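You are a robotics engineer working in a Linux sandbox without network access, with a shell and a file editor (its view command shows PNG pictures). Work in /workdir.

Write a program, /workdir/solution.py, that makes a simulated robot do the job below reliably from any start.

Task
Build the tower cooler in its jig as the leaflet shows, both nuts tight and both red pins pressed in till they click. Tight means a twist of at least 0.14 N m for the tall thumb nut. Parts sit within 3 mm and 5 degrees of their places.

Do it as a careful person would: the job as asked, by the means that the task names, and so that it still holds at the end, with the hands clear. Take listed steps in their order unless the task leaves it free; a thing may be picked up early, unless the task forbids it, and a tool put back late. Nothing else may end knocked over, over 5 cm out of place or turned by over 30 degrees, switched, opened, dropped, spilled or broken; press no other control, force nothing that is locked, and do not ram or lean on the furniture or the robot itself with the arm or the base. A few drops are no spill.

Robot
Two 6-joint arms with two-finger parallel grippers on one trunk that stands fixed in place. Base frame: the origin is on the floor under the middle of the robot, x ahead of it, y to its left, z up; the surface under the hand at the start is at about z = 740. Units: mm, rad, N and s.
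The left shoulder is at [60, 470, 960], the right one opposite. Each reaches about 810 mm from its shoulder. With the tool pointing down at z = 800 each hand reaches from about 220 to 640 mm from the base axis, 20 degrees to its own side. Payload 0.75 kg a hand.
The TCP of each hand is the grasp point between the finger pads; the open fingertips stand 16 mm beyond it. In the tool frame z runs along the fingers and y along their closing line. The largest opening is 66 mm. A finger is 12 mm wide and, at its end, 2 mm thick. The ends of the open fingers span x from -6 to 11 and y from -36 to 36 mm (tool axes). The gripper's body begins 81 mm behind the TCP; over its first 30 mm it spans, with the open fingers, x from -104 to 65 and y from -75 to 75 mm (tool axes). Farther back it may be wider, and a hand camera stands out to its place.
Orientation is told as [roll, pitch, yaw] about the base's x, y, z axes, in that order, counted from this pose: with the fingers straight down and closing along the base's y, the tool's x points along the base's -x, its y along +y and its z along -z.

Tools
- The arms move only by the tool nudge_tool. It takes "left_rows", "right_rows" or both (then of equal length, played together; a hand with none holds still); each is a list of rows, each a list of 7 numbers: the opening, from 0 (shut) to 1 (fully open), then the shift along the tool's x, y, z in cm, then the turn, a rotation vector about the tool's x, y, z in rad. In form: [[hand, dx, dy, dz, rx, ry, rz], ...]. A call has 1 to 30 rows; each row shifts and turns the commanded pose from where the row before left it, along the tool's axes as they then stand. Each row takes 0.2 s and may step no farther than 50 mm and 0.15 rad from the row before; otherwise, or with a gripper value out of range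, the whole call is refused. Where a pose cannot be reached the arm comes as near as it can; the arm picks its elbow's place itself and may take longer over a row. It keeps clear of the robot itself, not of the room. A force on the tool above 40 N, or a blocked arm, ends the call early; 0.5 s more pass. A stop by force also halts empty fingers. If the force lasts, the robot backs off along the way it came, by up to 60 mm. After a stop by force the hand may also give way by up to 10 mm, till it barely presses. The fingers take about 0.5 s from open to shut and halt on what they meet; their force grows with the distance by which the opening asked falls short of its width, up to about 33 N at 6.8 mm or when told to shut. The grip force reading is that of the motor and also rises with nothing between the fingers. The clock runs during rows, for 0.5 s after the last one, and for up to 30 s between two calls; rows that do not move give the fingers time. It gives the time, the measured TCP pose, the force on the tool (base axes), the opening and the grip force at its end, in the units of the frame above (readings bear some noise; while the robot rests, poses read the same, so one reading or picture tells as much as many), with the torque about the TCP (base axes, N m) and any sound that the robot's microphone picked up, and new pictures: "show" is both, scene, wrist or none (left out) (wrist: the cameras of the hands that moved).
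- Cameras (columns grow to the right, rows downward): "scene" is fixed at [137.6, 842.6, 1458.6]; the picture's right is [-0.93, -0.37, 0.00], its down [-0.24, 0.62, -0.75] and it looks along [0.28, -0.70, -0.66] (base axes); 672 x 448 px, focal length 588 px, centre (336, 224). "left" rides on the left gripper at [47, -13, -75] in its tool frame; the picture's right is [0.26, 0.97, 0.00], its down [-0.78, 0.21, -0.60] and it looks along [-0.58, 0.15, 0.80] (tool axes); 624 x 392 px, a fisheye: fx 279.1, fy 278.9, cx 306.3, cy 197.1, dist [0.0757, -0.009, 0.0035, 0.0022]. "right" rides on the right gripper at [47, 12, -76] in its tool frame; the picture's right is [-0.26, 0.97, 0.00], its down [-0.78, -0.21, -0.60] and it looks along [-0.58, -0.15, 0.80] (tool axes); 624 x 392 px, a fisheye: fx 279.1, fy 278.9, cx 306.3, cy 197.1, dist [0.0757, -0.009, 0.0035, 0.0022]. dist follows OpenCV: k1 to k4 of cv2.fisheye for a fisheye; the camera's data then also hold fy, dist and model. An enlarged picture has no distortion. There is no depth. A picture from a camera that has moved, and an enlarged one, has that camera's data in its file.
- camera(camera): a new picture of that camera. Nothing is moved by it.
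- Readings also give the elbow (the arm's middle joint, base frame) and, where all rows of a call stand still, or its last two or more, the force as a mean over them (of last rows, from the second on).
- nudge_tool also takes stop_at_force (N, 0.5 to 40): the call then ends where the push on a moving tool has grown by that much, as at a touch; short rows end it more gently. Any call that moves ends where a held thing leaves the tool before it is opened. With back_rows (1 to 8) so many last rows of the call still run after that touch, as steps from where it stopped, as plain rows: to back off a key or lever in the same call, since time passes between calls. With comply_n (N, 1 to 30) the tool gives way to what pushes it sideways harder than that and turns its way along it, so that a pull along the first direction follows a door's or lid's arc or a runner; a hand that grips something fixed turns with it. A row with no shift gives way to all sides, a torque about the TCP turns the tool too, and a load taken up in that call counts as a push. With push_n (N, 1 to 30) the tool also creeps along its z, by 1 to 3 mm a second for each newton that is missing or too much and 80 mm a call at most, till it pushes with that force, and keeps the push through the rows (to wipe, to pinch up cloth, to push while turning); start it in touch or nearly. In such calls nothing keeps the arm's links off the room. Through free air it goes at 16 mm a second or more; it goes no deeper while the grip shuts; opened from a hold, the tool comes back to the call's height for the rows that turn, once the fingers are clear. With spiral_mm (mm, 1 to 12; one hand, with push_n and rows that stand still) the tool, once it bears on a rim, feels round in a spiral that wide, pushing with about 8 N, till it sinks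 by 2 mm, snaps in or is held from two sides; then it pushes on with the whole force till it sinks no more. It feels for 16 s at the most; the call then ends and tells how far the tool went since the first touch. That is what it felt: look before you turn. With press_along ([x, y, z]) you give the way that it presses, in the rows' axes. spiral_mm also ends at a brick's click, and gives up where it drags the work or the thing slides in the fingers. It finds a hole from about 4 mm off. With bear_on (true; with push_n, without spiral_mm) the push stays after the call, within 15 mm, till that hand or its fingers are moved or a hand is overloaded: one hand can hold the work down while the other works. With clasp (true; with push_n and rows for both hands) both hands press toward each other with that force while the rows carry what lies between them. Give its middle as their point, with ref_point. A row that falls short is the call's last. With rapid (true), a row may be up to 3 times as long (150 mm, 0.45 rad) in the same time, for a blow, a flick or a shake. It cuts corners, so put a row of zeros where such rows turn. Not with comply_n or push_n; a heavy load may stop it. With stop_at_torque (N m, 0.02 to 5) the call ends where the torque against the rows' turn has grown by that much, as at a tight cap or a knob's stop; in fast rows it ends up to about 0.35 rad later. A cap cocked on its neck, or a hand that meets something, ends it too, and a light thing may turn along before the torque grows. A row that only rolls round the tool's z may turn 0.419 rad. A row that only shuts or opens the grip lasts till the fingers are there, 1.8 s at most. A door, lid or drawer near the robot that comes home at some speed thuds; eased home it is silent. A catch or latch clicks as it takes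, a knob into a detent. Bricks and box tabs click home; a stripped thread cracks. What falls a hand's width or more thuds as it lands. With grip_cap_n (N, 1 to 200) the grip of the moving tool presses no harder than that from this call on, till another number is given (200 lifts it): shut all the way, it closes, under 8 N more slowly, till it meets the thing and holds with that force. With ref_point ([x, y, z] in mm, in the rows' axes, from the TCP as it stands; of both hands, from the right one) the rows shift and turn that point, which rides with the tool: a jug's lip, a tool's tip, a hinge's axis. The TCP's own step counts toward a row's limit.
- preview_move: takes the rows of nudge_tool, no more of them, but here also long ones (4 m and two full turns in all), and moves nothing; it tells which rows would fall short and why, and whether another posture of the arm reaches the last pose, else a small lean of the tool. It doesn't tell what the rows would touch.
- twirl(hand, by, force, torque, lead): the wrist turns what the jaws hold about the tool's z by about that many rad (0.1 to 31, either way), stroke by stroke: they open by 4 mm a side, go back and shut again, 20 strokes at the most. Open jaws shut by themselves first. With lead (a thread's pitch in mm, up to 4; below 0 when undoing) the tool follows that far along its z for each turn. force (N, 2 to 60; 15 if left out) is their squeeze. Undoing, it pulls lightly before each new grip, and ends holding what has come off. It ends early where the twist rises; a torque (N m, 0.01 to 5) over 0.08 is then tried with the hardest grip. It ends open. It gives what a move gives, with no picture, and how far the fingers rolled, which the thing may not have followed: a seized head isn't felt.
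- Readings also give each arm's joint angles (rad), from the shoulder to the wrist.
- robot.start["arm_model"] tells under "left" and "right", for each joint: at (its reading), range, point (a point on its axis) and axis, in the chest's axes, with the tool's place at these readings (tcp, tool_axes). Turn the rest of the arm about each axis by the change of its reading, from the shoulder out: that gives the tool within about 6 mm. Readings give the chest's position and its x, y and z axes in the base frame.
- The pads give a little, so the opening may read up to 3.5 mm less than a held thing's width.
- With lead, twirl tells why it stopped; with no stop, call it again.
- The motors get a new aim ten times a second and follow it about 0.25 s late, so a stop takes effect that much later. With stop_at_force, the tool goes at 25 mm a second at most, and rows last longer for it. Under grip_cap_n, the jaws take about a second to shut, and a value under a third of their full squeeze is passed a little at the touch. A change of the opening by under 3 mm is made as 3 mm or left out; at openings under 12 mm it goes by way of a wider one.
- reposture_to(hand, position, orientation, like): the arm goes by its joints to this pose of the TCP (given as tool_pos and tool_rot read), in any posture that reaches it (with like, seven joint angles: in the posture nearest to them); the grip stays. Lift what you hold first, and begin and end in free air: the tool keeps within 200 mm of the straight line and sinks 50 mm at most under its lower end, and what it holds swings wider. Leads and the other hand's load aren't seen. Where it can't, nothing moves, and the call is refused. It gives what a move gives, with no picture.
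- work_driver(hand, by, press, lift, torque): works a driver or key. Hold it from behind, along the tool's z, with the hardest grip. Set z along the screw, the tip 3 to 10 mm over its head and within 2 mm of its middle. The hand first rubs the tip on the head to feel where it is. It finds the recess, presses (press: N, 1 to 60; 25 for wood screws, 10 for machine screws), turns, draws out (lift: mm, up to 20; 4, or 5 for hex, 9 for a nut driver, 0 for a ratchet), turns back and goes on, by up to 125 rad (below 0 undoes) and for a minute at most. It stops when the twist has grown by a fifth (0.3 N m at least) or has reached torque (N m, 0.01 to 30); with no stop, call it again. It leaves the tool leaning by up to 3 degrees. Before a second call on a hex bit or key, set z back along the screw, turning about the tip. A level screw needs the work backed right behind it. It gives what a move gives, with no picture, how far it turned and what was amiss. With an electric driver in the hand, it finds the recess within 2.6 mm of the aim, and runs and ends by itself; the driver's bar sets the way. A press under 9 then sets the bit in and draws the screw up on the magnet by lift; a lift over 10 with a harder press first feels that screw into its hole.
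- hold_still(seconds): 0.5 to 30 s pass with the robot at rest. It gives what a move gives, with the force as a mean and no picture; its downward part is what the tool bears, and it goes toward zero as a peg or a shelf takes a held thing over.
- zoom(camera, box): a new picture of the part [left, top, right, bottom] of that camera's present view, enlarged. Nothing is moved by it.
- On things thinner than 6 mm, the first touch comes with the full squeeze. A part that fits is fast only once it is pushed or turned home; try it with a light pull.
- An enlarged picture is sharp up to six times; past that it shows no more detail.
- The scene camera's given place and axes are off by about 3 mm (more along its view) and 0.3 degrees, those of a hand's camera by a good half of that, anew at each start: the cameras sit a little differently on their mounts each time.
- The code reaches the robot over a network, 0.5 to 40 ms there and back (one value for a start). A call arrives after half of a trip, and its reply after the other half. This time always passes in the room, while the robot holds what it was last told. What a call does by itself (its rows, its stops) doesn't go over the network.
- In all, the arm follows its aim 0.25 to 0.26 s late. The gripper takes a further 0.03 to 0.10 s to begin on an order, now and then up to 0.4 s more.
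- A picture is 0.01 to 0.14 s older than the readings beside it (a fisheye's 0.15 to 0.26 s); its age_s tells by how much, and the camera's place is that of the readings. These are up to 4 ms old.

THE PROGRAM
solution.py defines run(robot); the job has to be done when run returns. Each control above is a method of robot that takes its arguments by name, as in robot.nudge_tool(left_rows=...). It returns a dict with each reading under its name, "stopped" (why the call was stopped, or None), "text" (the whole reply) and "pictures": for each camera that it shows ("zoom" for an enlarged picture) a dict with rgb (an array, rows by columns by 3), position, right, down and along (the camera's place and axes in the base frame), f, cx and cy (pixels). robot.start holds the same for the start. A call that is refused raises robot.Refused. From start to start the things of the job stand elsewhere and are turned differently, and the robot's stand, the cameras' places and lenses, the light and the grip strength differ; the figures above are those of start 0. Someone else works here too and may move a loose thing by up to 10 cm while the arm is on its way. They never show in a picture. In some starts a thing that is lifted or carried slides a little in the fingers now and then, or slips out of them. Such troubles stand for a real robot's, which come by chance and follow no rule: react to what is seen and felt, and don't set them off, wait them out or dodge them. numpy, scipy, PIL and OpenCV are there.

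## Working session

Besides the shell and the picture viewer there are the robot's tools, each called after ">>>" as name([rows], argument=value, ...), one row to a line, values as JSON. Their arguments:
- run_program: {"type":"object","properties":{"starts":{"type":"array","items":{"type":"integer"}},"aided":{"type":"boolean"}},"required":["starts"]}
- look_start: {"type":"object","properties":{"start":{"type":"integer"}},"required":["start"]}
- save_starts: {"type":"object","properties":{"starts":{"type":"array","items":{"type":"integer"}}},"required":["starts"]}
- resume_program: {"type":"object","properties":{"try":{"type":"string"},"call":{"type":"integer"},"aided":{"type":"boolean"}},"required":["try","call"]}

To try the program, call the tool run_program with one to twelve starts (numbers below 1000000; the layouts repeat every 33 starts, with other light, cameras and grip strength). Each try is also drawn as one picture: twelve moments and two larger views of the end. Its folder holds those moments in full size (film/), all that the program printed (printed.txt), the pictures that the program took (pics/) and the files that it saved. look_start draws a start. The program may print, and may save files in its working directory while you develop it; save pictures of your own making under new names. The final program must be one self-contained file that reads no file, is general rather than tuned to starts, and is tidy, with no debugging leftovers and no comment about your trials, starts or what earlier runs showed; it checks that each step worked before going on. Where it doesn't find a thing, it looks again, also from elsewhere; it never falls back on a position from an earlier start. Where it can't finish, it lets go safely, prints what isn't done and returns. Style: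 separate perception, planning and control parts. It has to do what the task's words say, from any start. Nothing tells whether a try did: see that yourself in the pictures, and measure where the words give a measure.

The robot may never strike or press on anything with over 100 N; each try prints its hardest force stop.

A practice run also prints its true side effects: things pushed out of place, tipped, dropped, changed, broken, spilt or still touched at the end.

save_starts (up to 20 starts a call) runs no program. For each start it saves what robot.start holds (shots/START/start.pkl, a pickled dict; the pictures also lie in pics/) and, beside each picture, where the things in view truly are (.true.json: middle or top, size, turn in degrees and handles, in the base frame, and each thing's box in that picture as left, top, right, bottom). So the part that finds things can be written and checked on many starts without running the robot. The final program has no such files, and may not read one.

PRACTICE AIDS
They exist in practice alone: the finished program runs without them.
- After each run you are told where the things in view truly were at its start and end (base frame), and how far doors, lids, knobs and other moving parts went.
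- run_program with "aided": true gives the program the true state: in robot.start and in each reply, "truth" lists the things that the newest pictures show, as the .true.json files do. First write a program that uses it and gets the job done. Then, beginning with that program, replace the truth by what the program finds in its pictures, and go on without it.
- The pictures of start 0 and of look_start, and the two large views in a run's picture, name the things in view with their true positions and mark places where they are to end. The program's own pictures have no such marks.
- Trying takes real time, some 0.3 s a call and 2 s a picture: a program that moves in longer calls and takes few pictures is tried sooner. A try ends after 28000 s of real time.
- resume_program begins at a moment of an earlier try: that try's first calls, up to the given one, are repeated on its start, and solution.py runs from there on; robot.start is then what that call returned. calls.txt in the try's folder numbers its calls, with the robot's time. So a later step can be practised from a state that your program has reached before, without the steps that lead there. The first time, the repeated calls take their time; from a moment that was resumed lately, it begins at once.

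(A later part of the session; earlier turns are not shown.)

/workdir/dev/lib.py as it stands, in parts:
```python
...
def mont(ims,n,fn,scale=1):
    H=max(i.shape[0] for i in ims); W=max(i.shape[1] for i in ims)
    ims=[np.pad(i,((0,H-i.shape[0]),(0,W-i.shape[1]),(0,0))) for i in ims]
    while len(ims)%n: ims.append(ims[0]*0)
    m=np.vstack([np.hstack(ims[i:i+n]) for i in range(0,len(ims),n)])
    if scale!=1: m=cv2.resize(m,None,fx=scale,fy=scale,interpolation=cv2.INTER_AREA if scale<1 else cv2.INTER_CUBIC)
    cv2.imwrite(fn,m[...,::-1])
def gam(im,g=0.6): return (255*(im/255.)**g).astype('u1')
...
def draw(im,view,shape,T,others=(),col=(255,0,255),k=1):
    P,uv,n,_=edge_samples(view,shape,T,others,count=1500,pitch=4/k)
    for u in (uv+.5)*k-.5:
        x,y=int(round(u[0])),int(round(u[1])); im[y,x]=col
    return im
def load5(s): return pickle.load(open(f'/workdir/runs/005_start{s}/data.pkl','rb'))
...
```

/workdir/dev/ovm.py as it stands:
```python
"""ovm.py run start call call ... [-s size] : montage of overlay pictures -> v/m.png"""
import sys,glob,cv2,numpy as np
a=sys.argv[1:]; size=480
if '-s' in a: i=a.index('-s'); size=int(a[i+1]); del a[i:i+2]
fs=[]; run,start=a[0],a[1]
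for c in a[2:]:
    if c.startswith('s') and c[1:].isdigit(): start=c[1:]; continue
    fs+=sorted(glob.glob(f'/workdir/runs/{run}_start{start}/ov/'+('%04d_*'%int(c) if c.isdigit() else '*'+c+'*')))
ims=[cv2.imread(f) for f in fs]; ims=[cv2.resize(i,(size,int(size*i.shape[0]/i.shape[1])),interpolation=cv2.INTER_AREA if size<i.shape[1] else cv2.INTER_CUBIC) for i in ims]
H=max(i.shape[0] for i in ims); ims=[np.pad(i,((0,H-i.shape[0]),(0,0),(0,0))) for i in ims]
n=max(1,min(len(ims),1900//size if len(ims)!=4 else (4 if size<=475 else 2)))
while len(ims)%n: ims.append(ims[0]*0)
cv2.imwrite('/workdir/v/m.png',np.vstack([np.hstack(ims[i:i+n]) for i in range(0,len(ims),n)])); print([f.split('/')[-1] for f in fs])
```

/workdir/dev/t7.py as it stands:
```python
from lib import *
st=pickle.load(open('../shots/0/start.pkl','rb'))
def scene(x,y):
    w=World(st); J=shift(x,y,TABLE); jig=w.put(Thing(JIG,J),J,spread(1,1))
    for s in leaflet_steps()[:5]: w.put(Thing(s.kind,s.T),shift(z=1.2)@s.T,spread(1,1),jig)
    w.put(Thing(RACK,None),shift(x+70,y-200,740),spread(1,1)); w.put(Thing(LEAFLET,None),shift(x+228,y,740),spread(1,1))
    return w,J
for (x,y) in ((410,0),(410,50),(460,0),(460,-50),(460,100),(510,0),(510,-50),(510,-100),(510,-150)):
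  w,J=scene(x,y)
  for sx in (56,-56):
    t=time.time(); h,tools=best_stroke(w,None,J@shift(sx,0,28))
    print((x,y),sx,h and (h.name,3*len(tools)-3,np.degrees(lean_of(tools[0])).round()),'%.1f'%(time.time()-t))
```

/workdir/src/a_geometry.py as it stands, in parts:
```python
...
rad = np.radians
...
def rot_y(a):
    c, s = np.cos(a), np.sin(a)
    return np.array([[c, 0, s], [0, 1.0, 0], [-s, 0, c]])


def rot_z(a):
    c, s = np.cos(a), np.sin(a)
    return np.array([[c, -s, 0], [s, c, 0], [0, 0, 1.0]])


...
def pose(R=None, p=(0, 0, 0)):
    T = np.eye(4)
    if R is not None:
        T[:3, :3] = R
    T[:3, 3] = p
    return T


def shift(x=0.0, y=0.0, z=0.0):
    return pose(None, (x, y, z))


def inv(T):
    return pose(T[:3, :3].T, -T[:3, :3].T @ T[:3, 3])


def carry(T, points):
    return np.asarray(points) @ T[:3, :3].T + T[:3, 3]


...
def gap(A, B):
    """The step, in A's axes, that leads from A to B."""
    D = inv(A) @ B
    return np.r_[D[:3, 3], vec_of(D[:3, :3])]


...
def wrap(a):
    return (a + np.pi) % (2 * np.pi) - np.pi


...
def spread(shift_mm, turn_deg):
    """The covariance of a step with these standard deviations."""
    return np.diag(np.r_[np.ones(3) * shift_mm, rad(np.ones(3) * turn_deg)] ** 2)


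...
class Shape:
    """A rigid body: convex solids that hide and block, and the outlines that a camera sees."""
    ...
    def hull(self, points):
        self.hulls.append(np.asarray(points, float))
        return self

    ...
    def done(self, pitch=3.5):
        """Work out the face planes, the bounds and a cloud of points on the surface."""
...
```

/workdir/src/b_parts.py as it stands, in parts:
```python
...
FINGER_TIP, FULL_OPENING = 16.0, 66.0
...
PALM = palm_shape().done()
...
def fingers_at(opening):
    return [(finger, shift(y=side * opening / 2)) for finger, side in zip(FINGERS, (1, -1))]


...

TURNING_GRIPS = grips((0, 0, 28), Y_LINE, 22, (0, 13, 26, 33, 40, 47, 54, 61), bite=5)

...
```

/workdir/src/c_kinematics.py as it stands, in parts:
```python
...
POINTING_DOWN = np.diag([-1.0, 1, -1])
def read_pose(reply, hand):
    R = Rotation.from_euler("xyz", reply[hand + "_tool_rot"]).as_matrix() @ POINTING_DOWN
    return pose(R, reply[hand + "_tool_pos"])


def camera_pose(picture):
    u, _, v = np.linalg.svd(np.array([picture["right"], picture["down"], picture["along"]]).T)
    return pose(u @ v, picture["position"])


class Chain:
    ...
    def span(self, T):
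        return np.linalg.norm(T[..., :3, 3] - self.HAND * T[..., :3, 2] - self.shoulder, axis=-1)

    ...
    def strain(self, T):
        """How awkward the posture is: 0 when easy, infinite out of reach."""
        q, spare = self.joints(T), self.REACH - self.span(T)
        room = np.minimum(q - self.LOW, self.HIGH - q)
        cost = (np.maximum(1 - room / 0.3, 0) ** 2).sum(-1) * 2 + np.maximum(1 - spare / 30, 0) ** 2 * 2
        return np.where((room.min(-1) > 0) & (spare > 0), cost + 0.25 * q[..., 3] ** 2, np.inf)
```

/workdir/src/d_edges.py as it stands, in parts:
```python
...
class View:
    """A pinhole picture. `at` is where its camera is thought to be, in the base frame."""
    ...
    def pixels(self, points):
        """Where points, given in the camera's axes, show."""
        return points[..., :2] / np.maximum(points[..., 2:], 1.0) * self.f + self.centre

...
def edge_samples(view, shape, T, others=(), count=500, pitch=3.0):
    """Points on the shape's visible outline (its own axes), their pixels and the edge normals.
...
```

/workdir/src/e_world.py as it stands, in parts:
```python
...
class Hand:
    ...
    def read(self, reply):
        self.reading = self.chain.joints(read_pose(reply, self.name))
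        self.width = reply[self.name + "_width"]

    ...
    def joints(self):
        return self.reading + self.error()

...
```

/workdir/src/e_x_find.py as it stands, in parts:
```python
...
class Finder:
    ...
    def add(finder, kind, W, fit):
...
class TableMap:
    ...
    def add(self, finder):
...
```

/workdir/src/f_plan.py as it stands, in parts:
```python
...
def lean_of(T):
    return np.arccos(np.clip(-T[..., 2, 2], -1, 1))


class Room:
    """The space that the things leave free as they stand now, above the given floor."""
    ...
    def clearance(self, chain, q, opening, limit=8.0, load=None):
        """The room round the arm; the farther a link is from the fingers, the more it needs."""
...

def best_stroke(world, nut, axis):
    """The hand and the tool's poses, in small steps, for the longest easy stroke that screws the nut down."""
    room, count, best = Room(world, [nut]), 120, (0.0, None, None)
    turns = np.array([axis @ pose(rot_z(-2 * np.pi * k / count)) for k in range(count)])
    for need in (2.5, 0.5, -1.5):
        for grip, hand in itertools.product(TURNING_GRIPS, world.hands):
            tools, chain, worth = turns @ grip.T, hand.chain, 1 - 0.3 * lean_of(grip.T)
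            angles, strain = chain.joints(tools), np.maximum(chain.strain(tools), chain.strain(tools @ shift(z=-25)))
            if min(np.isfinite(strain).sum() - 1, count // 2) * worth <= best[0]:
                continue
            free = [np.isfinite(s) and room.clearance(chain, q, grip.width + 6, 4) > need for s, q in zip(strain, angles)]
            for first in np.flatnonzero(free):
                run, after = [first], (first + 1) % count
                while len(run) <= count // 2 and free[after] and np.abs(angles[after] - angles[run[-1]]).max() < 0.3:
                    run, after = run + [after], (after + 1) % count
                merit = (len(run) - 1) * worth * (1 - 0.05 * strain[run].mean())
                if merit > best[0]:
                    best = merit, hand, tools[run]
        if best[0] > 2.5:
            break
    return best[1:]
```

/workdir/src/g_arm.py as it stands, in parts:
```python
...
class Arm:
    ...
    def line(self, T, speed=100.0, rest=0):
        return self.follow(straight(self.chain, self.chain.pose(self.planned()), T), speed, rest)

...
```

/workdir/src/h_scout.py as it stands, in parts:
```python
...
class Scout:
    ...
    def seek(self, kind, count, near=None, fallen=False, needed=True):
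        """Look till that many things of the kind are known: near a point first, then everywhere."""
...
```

```bash
cd /workdir; dev/lg 013 7 | grep -v "jig fit" | cut -c1-170 | tail -85; python3 dev/ovm.py 013 7 rel k10 k30 end -s 440
```

```text
[279 0] RESUMED 13
[281 400] stroke left 11 26.101622761092578
[284 408] nut rel 0.63 [-0.4 -0.3 3.5 -0.3 0.4 -0.2]
[286 409] eased [-0.82 1.05 -1.05] 0.2
[287 410] eased [ 0.11 0.33 -0.79] 0.5
[288 411] eased [ 0.39 -0.09 -0.33] 1.4
[289 418] turned 2 28 7.0 None [ 1.6 -2.4 -0.1 -2.7 0. 5.4] [ 6.5 -5.7 -1. ] [0.06, 0.11, -0.03] 28.7
[290 424] turned 4 28 6.8 None [ 0.7 -2.7 0.6 -2.3 0.2 5.7] [ 7.2 -6. -1.4] [0.02, 0.08, -0.05] 29.0
[291 432] turned 6 28 7.1 None [ 1.4 -2.7 -0.3 -2.7 0.1 5.7] [ 6.9 -5.6 -2. ] [0.03, 0.08, -0.05] 28.7
[292 438] turned 8 28 6.9 None [ 1.6 -2.8 -0.3 -2.6 0.2 5.7] [ 6.2 -7.1 -1.7] [0.03, 0.1, -0.04] 29.0
[293 446] turned 10 28 7.2 None [ 1.8 -3.5 0.1 -2.5 -0. 5.5] [ 6.7 -5.6 -1.2] [0.03, 0.09, -0.06] 28.7
[294 446] nut k10 0.59 [-0.5 -0.3 4.6 -0.6 0.2 -0.2]
[296 453] turned 12 28 7.2 None [ 2. -2.9 0.5 -2.4 0.1 5.8] [ 5.9 -6.1 -2. ] [0.03, 0.08, -0.02] 28.7
[297 460] turned 14 28 6.6 None [ 1.6 -3. 0.7 -2.6 0.1 5.6] [ 5.7 -5.6 -1.9] [0.02, 0.07, -0.04] 28.7
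[298 466] turned 16 28 6.9 None [ 1.8 -3.1 1.5 -2.6 0.1 5.6] [ 6.4 -5.7 -1.2] [0.03, 0.08, -0.08] 28.7
[299 473] turned 18 28 7.0 None [ 1.2 -2.8 2.4 -2.4 0. 5.8] [ 6.1 -6. -1.9] [0.06, 0.11, -0.08] 28.7
[300 480] turned 20 28 7.0 None [ 9. -10.1 -11. -1.1 1.4 5.6] [ 8. -4.9 4.1] [0.05, 0.11, -0.03] 28.3
[301 480] nut k20 0.56 [-0.7 -0.3 3.8 -1. 0.2 -0.3]
[303 488] turned 22 28 7.2 None [ 9.2 -10. -11.1 -1.2 1.1 5.8] [ 4.5 -2.8 5.7] [0.03, 0.19, -0.1] 29.4
[304 495] turned 24 28 7.0 None [ 8.7 -11.2 -11.2 -1. 1.3 5.7] [ 5.7 -1.3 5.4] [0.07, 0.2, -0.09] 28.7
[305 502] turned 26 28 7.2 None [ 10.2 -9.5 -10.3 -1. 1.3 5.8] [ 6.3 -3.5 3.9] [0.02, 0.18, -0.08] 28.3
[306 509] turned 28 28 6.9 None [ 10.3 -10.7 -10.3 -0.9 1.5 6. ] [ 6.1 -2.7 5.2] [0.03, 0.17, -0.06] 28.7
[307 516] turned 30 28 6.9 None [13. -7.7 -8.3 -1.3 1.6 6.1] [ 4.8 -5.2 5.2] [0.02, 0.16, -0.04] 29.0
[308 516] nut k30 0.58 [-0.9 -0.4 1.8 -0.6 -0.4 -0.3]
[310 523] turned 32 28 7.2 None [ 9. -12.5 -10.1 -0.9 1.3 5.7] [ 7.4 -4. 3.5] [0.04, 0.14, -0.06] 29.0
[311 530] turned 34 28 7.2 None [13.1 -8.9 -7.9 -1.2 1.4 6. ] [ 6.5 -6. 3.6] [0.03, 0.11, -0.05] 29.0
[312 537] turned 36 28 6.7 None [ 9.1 -12.7 -9.6 -0.9 1.6 5.7] [ 7.6 -4. 3.6] [0.04, 0.14, -0.06] 28.3
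[313 544] turned 38 28 7.1 None [ 11. -10.7 -8.5 -1.1 1.5 5.6] [ 6.2 -5.5 3.9] [0.0, 0.08, 0.0] 28.7
[314 551] turned 40 28 7.0 None [ 10.7 -11.6 -8.6 -1.2 1.5 5.7] [ 7.9 -5.4 2.6] [0.03, 0.15, 0.0] 29.0
[315 551] nut k40 0.59 [-0.8 -0.3 1.4 -1. -0.3 -0.7]
[317 558] turned 42 28 6.7 None [ 9.6 -11.7 -9.4 -1.1 1.3 5.7] [ 6.7 -3. 3.9] [0.04, 0.2, -0.09] 28.7
[318 564] turned 44 28 6.9 None [ 7.3 -14.6 -9.6 -0.8 1.2 5.5] [ 7.9 -4. 3.8] [0.03, 0.12, -0.04] 28.3
[319 571] turned 46 28 7.0 None [ 10.3 -13.2 -9.2 -0.7 1.5 5.8] [ 7.5 -5.3 3.5] [0.05, 0.11, -0.03] 29.0
[320 579] turned 48 28 7.7 None [ 9.8 -12.7 -9.2 -1. 1.2 5.8] [ 6.6 -3.2 3.6] [0.03, 0.15, -0.03] 29.0
[321 586] turned 50 28 7.1 None [ 7.1 -14.3 -9.6 -0.9 1.2 5.6] [ 6.8 -0.8 4. ] [0.07, 0.09, -0.08] 29.0
[322 586] nut k50 0.52 [-0.8 -0.3 -0.7 -0.5 -0.2 -0.7]
[324 594] turned 52 28 7.4 None [ 9.6 -11.3 -8.8 -1.2 1.2 5.8] [ 6.6 -3.3 6.2] [0.04, 0.17, -0.08] 29.0
[325 600] turned 54 28 6.9 None [ 10.3 -12. -8.6 -0.9 1.4 5.8] [ 7.2 -4.4 5. ] [0.03, 0.2, -0.05] 29.0
[326 608] turned 56 28 7.4 None [ 10.1 -12.3 -8.5 -0.7 1.6 5.7] [ 6.3 -5.1 4.7] [-0.01, 0.14, -0.02] 28.3
[327 615] turned 58 28 7.1 None [ 10.4 -11.3 -8.1 -1. 1.5 5.6] [ 6.8 -2.8 4. ] [0.04, 0.21, -0.07] 29.0
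[328 622] turned 60 28 6.9 None [ 10.3 -10.3 -7.8 -1.4 1.5 5.9] [ 4.7 -3.7 5.1] [0.06, 0.22, -0.06] 29.0
[329 622] nut k60 0.56 [-0.8 -0.2 0.4 -1.1 -0. -0.8]
[331 629] turned 62 28 6.9 None [10.9 -9.4 -7. -1.4 1.5 5.8] [ 5.4 -4. 5.4] [0.08, 0.21, -0.09] 29.0
[332 636] turned 64 28 7.1 None [ 9.5 -11.2 -8.1 -0.9 1.3 5.6] [ 6.3 -1.5 5.2] [0.04, 0.17, -0.07] 28.3
[333 643] turned 66 28 7.0 None [ 10.2 -10.1 -7.5 -1.2 1.5 5.9] [ 5.3 -2.5 5.1] [0.07, 0.2, -0.08] 28.7
[334 650] turned 68 28 7.0 None [12.6 -7.7 -6.1 -1.4 1.7 5.9] [ 6.1 -5. 4.4] [0.03, 0.19, -0.05] 29.0
[335 657] turned 70 28 6.9 None [11.4 -7.9 -6.3 -1.3 1.3 5.7] [ 5.3 -3.3 4.9] [0.04, 0.17, -0.04] 29.4
[336 657] nut k70 0.53 [-0.9 -0.1 1.8 -1.4 -0.2 -0.7]
[338 664] turned 72 28 6.8 None [ 10.5 -11.4 -7. -1.1 1.6 5.7] [ 7.5 -4.6 3.6] [0.0, 0.16, -0.02] 29.0
[339 671] turned 74 28 7.2 None [ 10.2 -11.3 -7.1 -0.8 1.5 5.9] [ 7.3 -2.2 5.1] [0.04, 0.12, -0.1] 28.3
[340 678] turned 76 28 7.3 None [11.2 -9.7 -6.6 -1. 1.2 5.9] [ 5.7 -2.3 5.3] [0.05, 0.19, -0.1] 28.7
[341 686] turned 78 28 7.4 None [12.9 -8.4 -5.7 -1.2 1.5 6.2] [ 4.3 -2.6 5.7] [0.04, 0.21, -0.07] 29.4
[342 692] turned 80 28 6.9 None [ 12. -10.5 -6.2 -0.8 1.6 6.3] [ 6.5 -3.6 4.8] [0.04, 0.13, -0.08] 28.7
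[343 692] nut k80 0.59 [-0.9 -0.3 -1.5 -1.3 0. -0.6]
[345 700] turned 82 28 7.2 None [11.4 -9.6 -6.3 -1. 1.3 6.2] [ 5.5 -2.9 5.3] [0.06, 0.2, -0.09] 29.0
[346 707] turned 84 28 7.6 None [ 10.6 -10.8 -6.4 -0.9 1.2 5.8] [ 5. -1.4 6.4] [0.04, 0.26, -0.12] 29.0
[347 714] turned 86 28 6.7 None [11.5 -8.8 -5.8 -1.3 1.3 5.9] [ 4. -2.7 6.7] [0.04, 0.22, -0.09] 29.0
[348 721] turned 88 28 7.3 None [12.5 -7.8 -5.2 -1.2 1.5 6.1] [ 5.3 -3. 5.8] [0.03, 0.25, -0.1] 29.0
[349 729] turned 90 28 7.4 None [ 9.9 -11.3 -6.9 -0.9 1.4 6. ] [ 7. -2. 5.7] [0.05, 0.2, -0.09] 28.7
[350 729] nut k90 0.58 [-1. -0.4 -1.9 -1.1 0.2 -0.5]
[352 736] turned 92 28 7.1 None [ 10. -11.3 -6.9 -0.7 1.2 6.1] [ 4.8 -3.1 6.2] [0.06, 0.18, -0.08] 29.0
[353 743] turned 94 28 7.5 None [ 10.4 -10.2 -6.5 -1. 1.2 6.1] [ 5.3 -1.5 6.7] [0.03, 0.24, -0.08] 28.7
[354 750] turned 96 28 7.2 None [ 10.7 -10. -6.2 -0.9 1.3 6.1] [ 5.2 -1. 7.1] [0.07, 0.3, -0.08] 28.7
[355 758] turned 98 28 7.7 None [11.1 -8.9 -5.7 -1.2 1.4 6.1] [ 5.2 -2.7 5.9] [0.07, 0.25, -0.08] 29.0
[356 765] turned 100 28 7.2 None [ 9. -11.7 -7.3 -0.7 1.6 6.1] [ 6.4 -1.2 6.8] [0.02, 0.2, -0.07] 28.7
[357 765] nut k100 0.57 [-0.9 -0.3 -1.2 -1.5 0.3 -0.4]
[359 773] turned 102 28 7.6 None [ 8.8 -11.9 -7.5 -0.9 1.4 5.9] [ 6.1 -2.4 6.4] [0.04, 0.25, -0.06] 29.0
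[360 780] turned 104 28 7.4 None [ 8. -11.6 -8. -0.8 1.5 6.1] [ 6. -2.7 5.8] [0.06, 0.21, -0.1] 28.7
[361 787] turned 106 28 7.1 None [ 7.6 -12.2 -7.9 -0.9 1.4 6.2] [ 6.4 -2.4 5.2] [0.05, 0.18, -0.08] 28.3
[362 795] turned 108 28 7.3 None [ 3.2 -13.6 -7.4 -0.9 0.9 6.2] [6.7 0.7 5.1] [0.04, 0.21, -0.12] 28.3
[363 802] turned 110 28 6.8 None [ 7. -11.2 -7.8 -0.8 1.4 6.1] [ 6.3 -2.4 5.5] [0.05, 0.19, -0.07] 29.0
[364 802] nut k110 0.55 [-1. -0.3 -2. -1.3 -0. -0.7]
[366 809] turned 112 28 7.4 None [ 5. -12.9 -7.5 -0.7 1.3 6.4] [ 7.6 -4.5 4.1] [0.03, 0.08, -0.02] 29.0
[367 817] turned 114 28 7.7 None [ 2.2 -13.6 -7.3 -1. 1. 6.3] [ 7.3 -2.4 4.8] [0.05, 0.15, -0.12] 28.3
[368 824] turned 116 28 7.4 None [ 1.8 -13.5 -7.5 -0.8 1.2 6.3] [ 9.3 -3.4 3.9] [0.01, 0.14, -0.06] 28.7
[369 831] turned 118 28 6.7 None [ 1.8 -13.1 -7.5 -0.8 1.1 6.1] [ 6.7 -2.3 3.5] [0.01, 0.15, -0.1] 28.3
[370 838] turned 120 28 7.1 None [ 1.9 -12.9 -7.8 -0.9 1.1 6.3] [ 9.1 -3.2 3.7] [0.03, 0.13, -0.05] 28.0
[371 838] nut k120 0.59 [-1.1 -0.2 -1.8 -1.4 -0.3 -0.9]
[373 838] nut end 0.59 [-1. -0.2 -1.9 -1.4 -0.3 -0.9]
[374 838] CHECKPOINT 7 call 374 cpu 6 wall 669
['0284_rel1.jpg', '0294_k102.jpg', '0357_k1001.jpg', '0308_k304.jpg', '0373_end4.jpg']
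```

View /workdir/v/m.png

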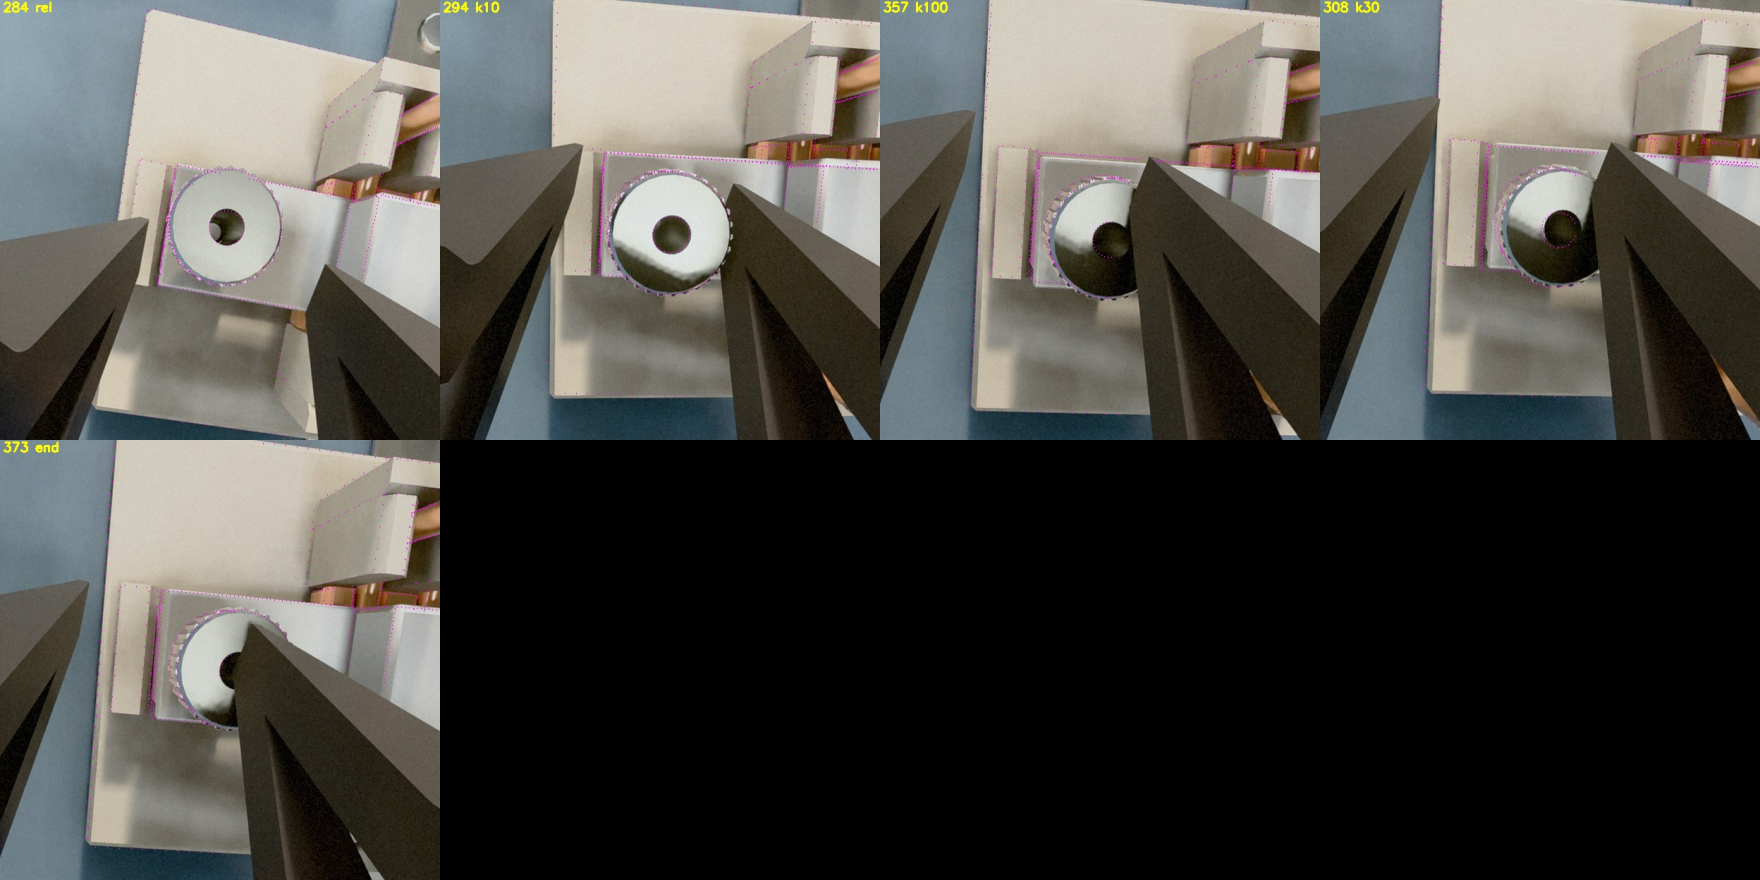

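```bash
cd /workdir; python3 dev/ovm.py 013 7 285 295 302 309 323 374 -s 420; ls runs/013_start7; grep -n "" runs/013_start7/calls.txt | sed -n 20,24p | cut -c1-300
```

```text
['0285_peek.jpg', '0295_peek.jpg', '0302_peek.jpg', '0309_peek.jpg', '0323_peek.jpg', '0374_peek.jpg']
arm.pkl
calls.txt
ck_07.pkl
film
film.png
log.txt
ov
pics
printed.txt
solution.py
20:20 33.8 s nudge_tool
21:21 37.3 s nudge_tool
22:22 37.3 s zoom
23:23 40.9 s nudge_tool
24:24 40.9 s zoom
```

View /workdir/v/m.png

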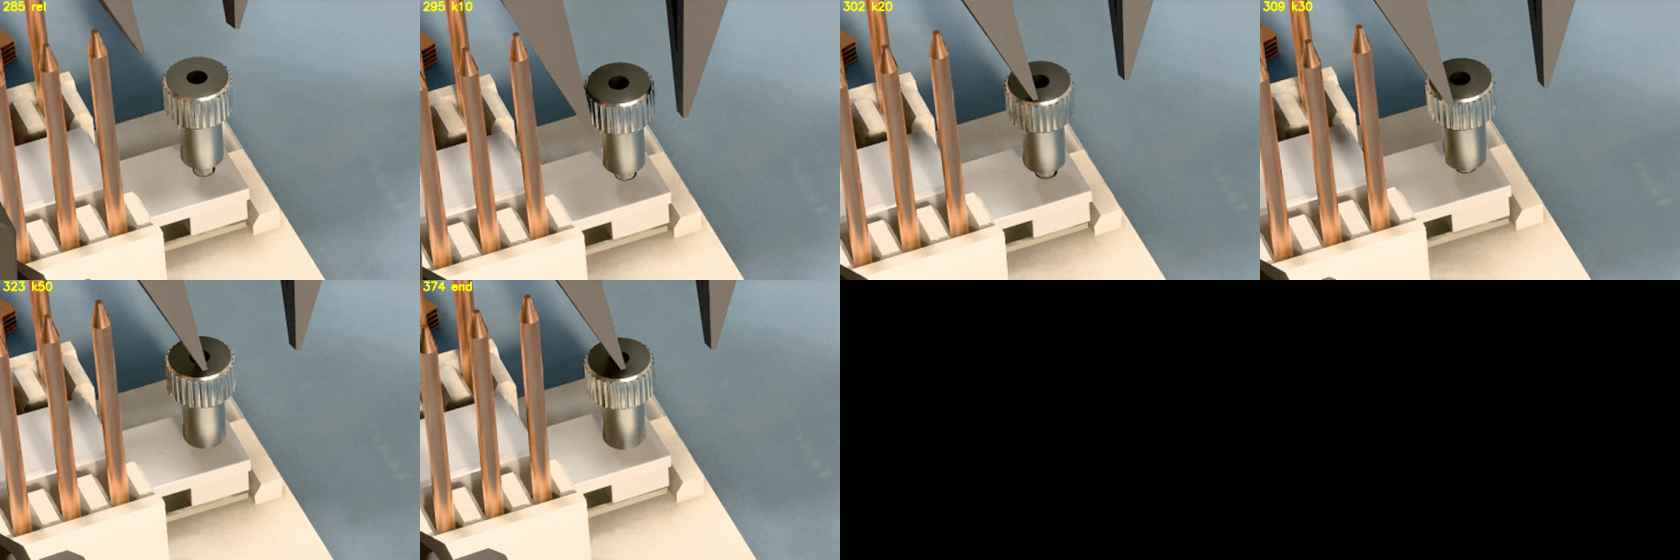

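```bash
cd /workdir; python3 - <<'EOF'
p='src/f_plan.py'; s=open(p).read()
i=s.index('def best_stroke')
s=s[:i]+'''def best_stroke(world, nut, head, skew=rad(10)):
    """The hand and the tool's poses for the roll of the wrist that screws the nut down farthest.

    The tool leans as little as its reach allows; its closing line stays within `skew` of level."""
    room, best = Room(world, [nut]), (0.0, None, None)
    rolls = np.array([pose(rot_z(a)) for a in rad(np.arange(0, 360, 5))])
    for need, hand, side in itertools.product((2.5, 0.5, -1.5), world.hands, rad(np.arange(0, 360, 6))):
        if need < 2.5 and best[0] > rad(15) and side == 0 and hand is world.hands[0]:
            break
        chain = hand.chain
        axes = [pose(rot_z(side) @ rot_y(lean) @ POINTING_DOWN, head) @ shift(z=NUT_BITE - FINGER_TIP) for lean in rad(np.arange(0, 48, 1.5))]
        axis = next((T for T in axes if chain.span(T) < chain.REACH - 1), None)
        if axis is None or (axis is axes[0] and side > 0):
            continue
        tools = axis @ rolls
        angles, heading = chain.joints(tools), np.arctan2(tools[:, 1, 1], tools[:, 0, 1])
        fit = np.isfinite(chain.strain(tools)) & (np.abs(tools[:, 2, 1]) < np.sin(skew))
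        free = [ok and room.clearance(chain, q, NUT_HEAD + 6, 4) > need for ok, q in zip(fit, angles)]
        for first in np.flatnonzero(free):
            run, after = [first], (first + 1) % len(rolls)
            while len(run) < 34 and free[after] and angles[after, 5] * chain.side > angles[run[-1], 5] * chain.side:
                run, after = run + [after], (after + 1) % len(rolls)
            merit = -wrap(np.diff(heading[run])).sum() * (1 - lean_of(axis)) * (1 - 0.03 * chain.strain(tools[run]).mean())
            if merit > best[0]:
                best = merit, hand, tools[run]
    return best[1:]
'''
open(p,'w').write(s)
p='src/b_parts.py'; s=open(p).read()
i=s.index('TURNING_GRIPS'); j=s.index('\n',i)
s=s[:i]+'NUT_HEAD, NUT_BITE = 22.0, 6.0'+s[j:]
open(p,'w').write(s)
EOF
cd dev; sed -i 's/h,tools=best_stroke(w,None,J@shift(sx,0,28))/h,tools=best_stroke(w,None,carry(J,(sx,0,27.5+3+26.5)))/; s/3\*len(tools)-3,/5*len(tools)-5,np.degrees(np.arctan2(-tools[0][1,2],-tools[0][0,2])).round(),np.degrees(np.arcsin(tools[[0,-1],2,1])).round(),round(min(Room(w).clearance(h.chain,h.chain.joints(T),28,5) for T in tools),1),/' t7.py; python3 t7.py
```

```text
(410, 0) 56 ('right', 70, np.float64(-72.0), array([  7., -10.]), 2.6, np.float64(15.0)) 1.7
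(410, 0) -56 ('left', 165, np.float64(-180.0), array([0., 0.]), 3.8, np.float64(0.0)) 0.2
(410, 50) 56 ('left', 115, np.float64(-180.0), array([0., 0.]), 4.1, np.float64(0.0)) 0.4
(410, 50) -56 ('left', 165, np.float64(-180.0), array([0., 0.]), 3.8, np.float64(0.0)) 0.9
(460, 0) 56 ('left', 25, np.float64(138.0), array([9., 3.]), 2.4, np.float64(16.0)) 1.1
(460, 0) -56 ('left', 165, np.float64(-180.0), array([0., 0.]), 3.8, np.float64(0.0)) 0.2
(460, -50) 56 ('right', 50, np.float64(-78.0), array([-8.,  3.]), 2.6, np.float64(14.0)) 1.0
(460, -50) -56 ('right', 165, np.float64(-180.0), array([0., 0.]), 3.8, np.float64(0.0)) 0.8
(460, 100) 56 ('left', 110, np.float64(-180.0), array([0., 0.]), 4.1, np.float64(0.0)) 0.2
(460, 100) -56 ('left', 165, np.float64(-180.0), array([0., 0.]), 3.8, np.float64(0.0)) 0.4
(510, 0) 56 None 1.0
(510, 0) -56 ('right', 165, np.float64(-132.0), array([-2.,  3.]), 5, np.float64(6.0)) 2.0
(510, -50) 56 ('right', 25, np.float64(-132.0), array([9., 2.]), -1.3, np.float64(18.0)) 1.0
(510, -50) -56 ('right', 165, np.float64(-180.0), array([0., 0.]), 3.8, np.float64(0.0)) 0.4
(510, -100) 56 ('right', 30, np.float64(-126.0), array([-5., -8.]), 3.1, np.float64(9.0)) 0.8
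(510, -100) -56 ('right', 165, np.float64(-180.0), array([0., 0.]), 3.8, np.float64(0.0)) 0.3
(510, -150) 56 ('right', 110, np.float64(-84.0), array([ 3., -2.]), 3.4, np.float64(3.0)) 0.9
(510, -150) -56 ('right', 165, np.float64(-180.0), array([0., 0.]), 3.8, np.float64(0.0)) 0.1
```

```bash
cd /workdir/dev; python3 - <<'EOF'
from lib import *
for s in (0,1,7):
    D=load5(s)
    V=D[1] if isinstance(D,tuple) else D
    print(s,[ (i,r[0],r[1]) for i,r in enumerate(V) if not str(r[0]).startswith(('al','cu','cover','base','bridge','fan','nut','jig','rack','block'))][:40])
EOF
```

```text
0 [(0, 's', 'c'), (1, 'r', 'i'), (2, 'l', 'e')]
1 [(0, 's', 'c'), (1, 'r', 'i'), (2, 'l', 'e')]
7 [(0, 's', 'c'), (1, 'r', 'i'), (2, 'l', 'e')]
```

```bash
cd /workdir/dev; python3 - <<'EOF'
from lib import *
for s in (0,1,7):
    D=load5(s)
    print(type(D),list(D.keys()) if isinstance(D,dict) else len(D))
    for k in D:
        v=D[k]
        if isinstance(v,list): print(k,len(v),[(i,r[0],r[1]) for i,r in enumerate(v) if isinstance(r,tuple) and ('grip' in str(r[0]) or 'hand' in str(r[0]))])
EOF
ls ../runs/005_start0/pics | tail -12; ls ../runs/013_start7/film
```

```text
<class 'tuple'> 3
156_zoom.json
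156_zoom.png
161_zoom.json
161_zoom.png
165_zoom.json
165_zoom.png
170_zoom.json
170_zoom.png
174_zoom.json
174_zoom.png
179_zoom.json
179_zoom.png
00_396s.png
01_418s.png
02_473s.png
03_502s.png
04_530s.png
05_564s.png
06_636s.png
07_671s.png
08_707s.png
09_750s.png
10_838s.png
11_838s.pngTraceback (most recent call last):
  File "<stdin>", line 6, in <module>
TypeError: tuple indices must be integers or slices, not dict
```

```bash
cd /workdir/dev; python3 - <<'EOF'
from lib import *
for s in (0,1,7):
    S,V,L=load5(s)
    print(s,len(V),sorted(set((str(r[0]),r[1]) for r in V))[:60])
EOF
```

```text
0 3 [('l', 'e'), ('r', 'i'), ('s', 'c')]
1 3 [('l', 'e'), ('r', 'i'), ('s', 'c')]
7 3 [('l', 'e'), ('r', 'i'), ('s', 'c')]
```

View /workdir/runs/013_start7/film/01_418s.png

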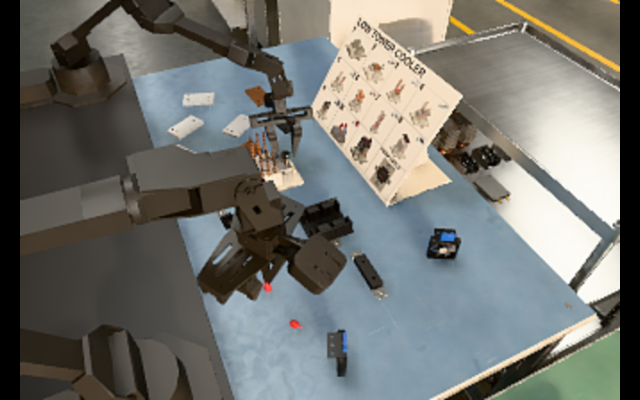

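```bash
cd /workdir/dev; python3 - <<'EOF'
from lib import *
for s in (0,1,7):
    S,V,L=load5(s)
    print(s,type(V),type(L),len(L))
    for X in (V,L):
        if isinstance(X,list): print([(i,str(r[0])[:14],r[1]) for i,r in enumerate(X) if isinstance(r,(tuple,list))][-14:])
    if s==0:
        r=L[-1] if isinstance(L,list) else None
        print([type(x) for x in r])
EOF
```

```text
0 <class 'dict'> <class 'list'> 55
[(41, 'nut', 'right'), (42, 'fan', 'right'), (43, 'fan', 'right'), (44, 'fan', 'right'), (45, 'fan', 'right'), (46, 'fan', 'right'), (47, 'block', 'right'), (48, 'block', 'right'), (49, 'grip', 'left'), (50, 'grip', 'left'), (51, 'grip', 'left'), (52, 'grip', 'left'), (53, 'grip', 'left'), (54, 'grip', 'left')]
[<class 'str'>, <class 'str'>, <class 'dict'>, <class 'dict'>, <class 'NoneType'>]
1 <class 'dict'> <class 'list'> 55
[(41, 'nut', 'right'), (42, 'fan', 'right'), (43, 'fan', 'right'), (44, 'fan', 'right'), (45, 'fan', 'right'), (46, 'fan', 'right'), (47, 'block', 'right'), (48, 'block', 'right'), (49, 'grip', 'right'), (50, 'grip', 'right'), (51, 'grip', 'right'), (52, 'grip', 'right'), (53, 'grip', 'right'), (54, 'grip', 'right')]
7 <class 'dict'> <class 'list'> 55
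[(41, 'nut', 'right'), (42, 'fan', 'right'), (43, 'fan', 'right'), (44, 'fan', 'right'), (45, 'fan', 'right'), (46, 'fan', 'right'), (47, 'block', 'right'), (48, 'block', 'right'), (49, 'grip', 'right'), (50, 'grip', 'right'), (51, 'grip', 'right'), (52, 'grip', 'right'), (53, 'grip', 'right'), (54, 'grip', 'right')]
```

```bash
cd /workdir/dev; python3 - <<'EOF'
from lib import *
S,V,L=load5(0)
ims=[]
for r in L[49:55]:
    tag,h,rd,pic,_=r
    other='right' if h=='left' else 'left'
    T=read_pose(rd,other); v=View(pic,camera_pose(pic)); w=rd[other+'_width']
    g=Shape()
    for f,U in fingers_at(w):
        for hh in f.hulls:
            P=carry(U,hh); g.hull(P)
            H=ConvexHull(P)
            for sx,nb,eq in zip(H.simplices,H.neighbors,H.equations):
                for k in range(3):
                    if eq[:3]@H.equations[nb[k],:3]<0.999: g.line(*P[np.delete(sx,k)])
    g.add(PALM,pose()).done()
    C=inv(v.at)@T
    f=seek(v,g,C,spread(8,3)); 
    im=gam(v.rgb,.45).copy(); draw(im,v,g,f.T,col=(0,255,0)); ims.append(im); print(w,f.score,inv(C)[:3,3],gap(C,f.T))
mont(ims,3,'../v/m.png')
EOF
```

```text
66.0 0.0 [1248.06  663.18 -393.16] [0. 0. 0. 0. 0. 0.]
66.0 0.0 [1247.99  663.48 -393.57] [0. 0. 0. 0. 0. 0.]
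66.0 0.0 [1247.35  663.91 -393.38] [0. 0. 0. 0. 0. 0.]
66.0 0.0 [1247.19  664.16 -393.39] [0. 0. 0. 0. 0. 0.]
66.0 0.0 [1248.44  661.99 -393.44] [0. 0. 0. 0. 0. 0.]
66.0 0.0 [1247.61  662.05 -395.74] [0. 0. 0. 0. 0. 0.]
```

View /workdir/v/m.png

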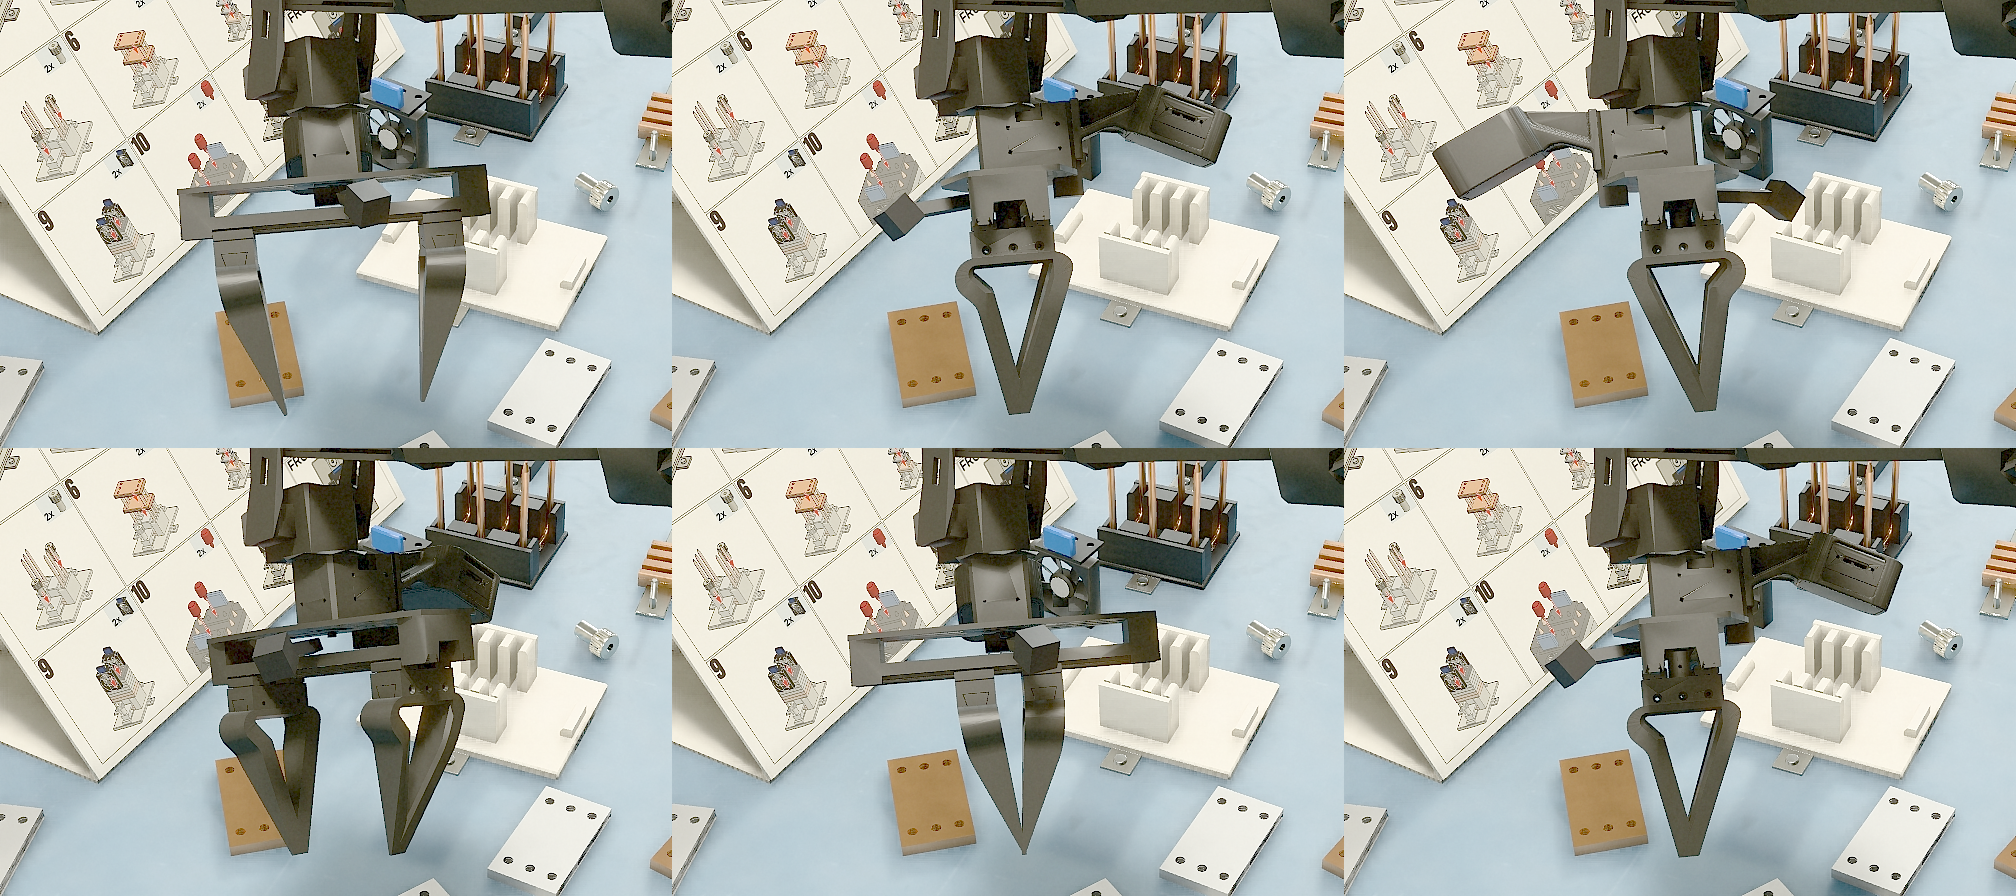

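```bash
cd /workdir/dev; cat > t8.py <<'EOF'
from lib import *
S,V,L=load5(0)
ims=[]
for r in [L[i] for i in (50,53,52)]:
    tag,h,rd,pic,_=r
    T=read_pose(rd,h); v=View(pic,camera_pose(pic)); w=rd[h+'_width']
    g=Shape()
    for f,U in fingers_at(w):
        for hh in f.hulls:
            P=carry(U,hh); g.hull(P)
            H=ConvexHull(P)
            for sx,nb,eq in zip(H.simplices,H.neighbors,H.equations):
                for k in range(3):
                    if eq[:3]@H.equations[nb[k],:3]<0.999: g.line(*P[np.delete(sx,k)])
    g.done()
    C=inv(v.at)@T
    f=seek(v,g,C,spread((10,10,10),4)); 
    g.add(PALM,pose()).done()
    k=2; im=cv2.resize(gam(v.rgb,.45),None,fx=k,fy=k,interpolation=cv2.INTER_CUBIC); 
    for d in (0,):
        P,uv,n,_=edge_samples(v,g,f.T,(),count=4000,pitch=.7)
        for x,y in ((uv+.5)*k).astype(int): im[y,x]=(0,255,0)
    c=(v.pixels(carry(f.T,(0,0,-50)))*k).astype(int)
    ims.append(im[max(c[1]-330,0):c[1]+330,max(c[0]-330,0):c[0]+330]); print(w,f.score,inv(C)[:3,3],gap(C,f.T))
mont(ims,3,'../v/m.png')
EOF
python3 t8.py
```

```text
66.0 0.3490396679313563 [   2.71 -736.17  -35.21] [ 3.32 20.24  1.83 -0.03  0.05 -0.03]
0.0 0.4054900924638895 [736.5   -7.16 -34.52] [-5.74  0.08  6.38  0.07 -0.05 -0.02]
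66.0 0.31206995875863924 [ 513.67 -528.01  -34.91] [ 1.93  2.8  -0.97 -0.02 -0.02 -0.01]
```

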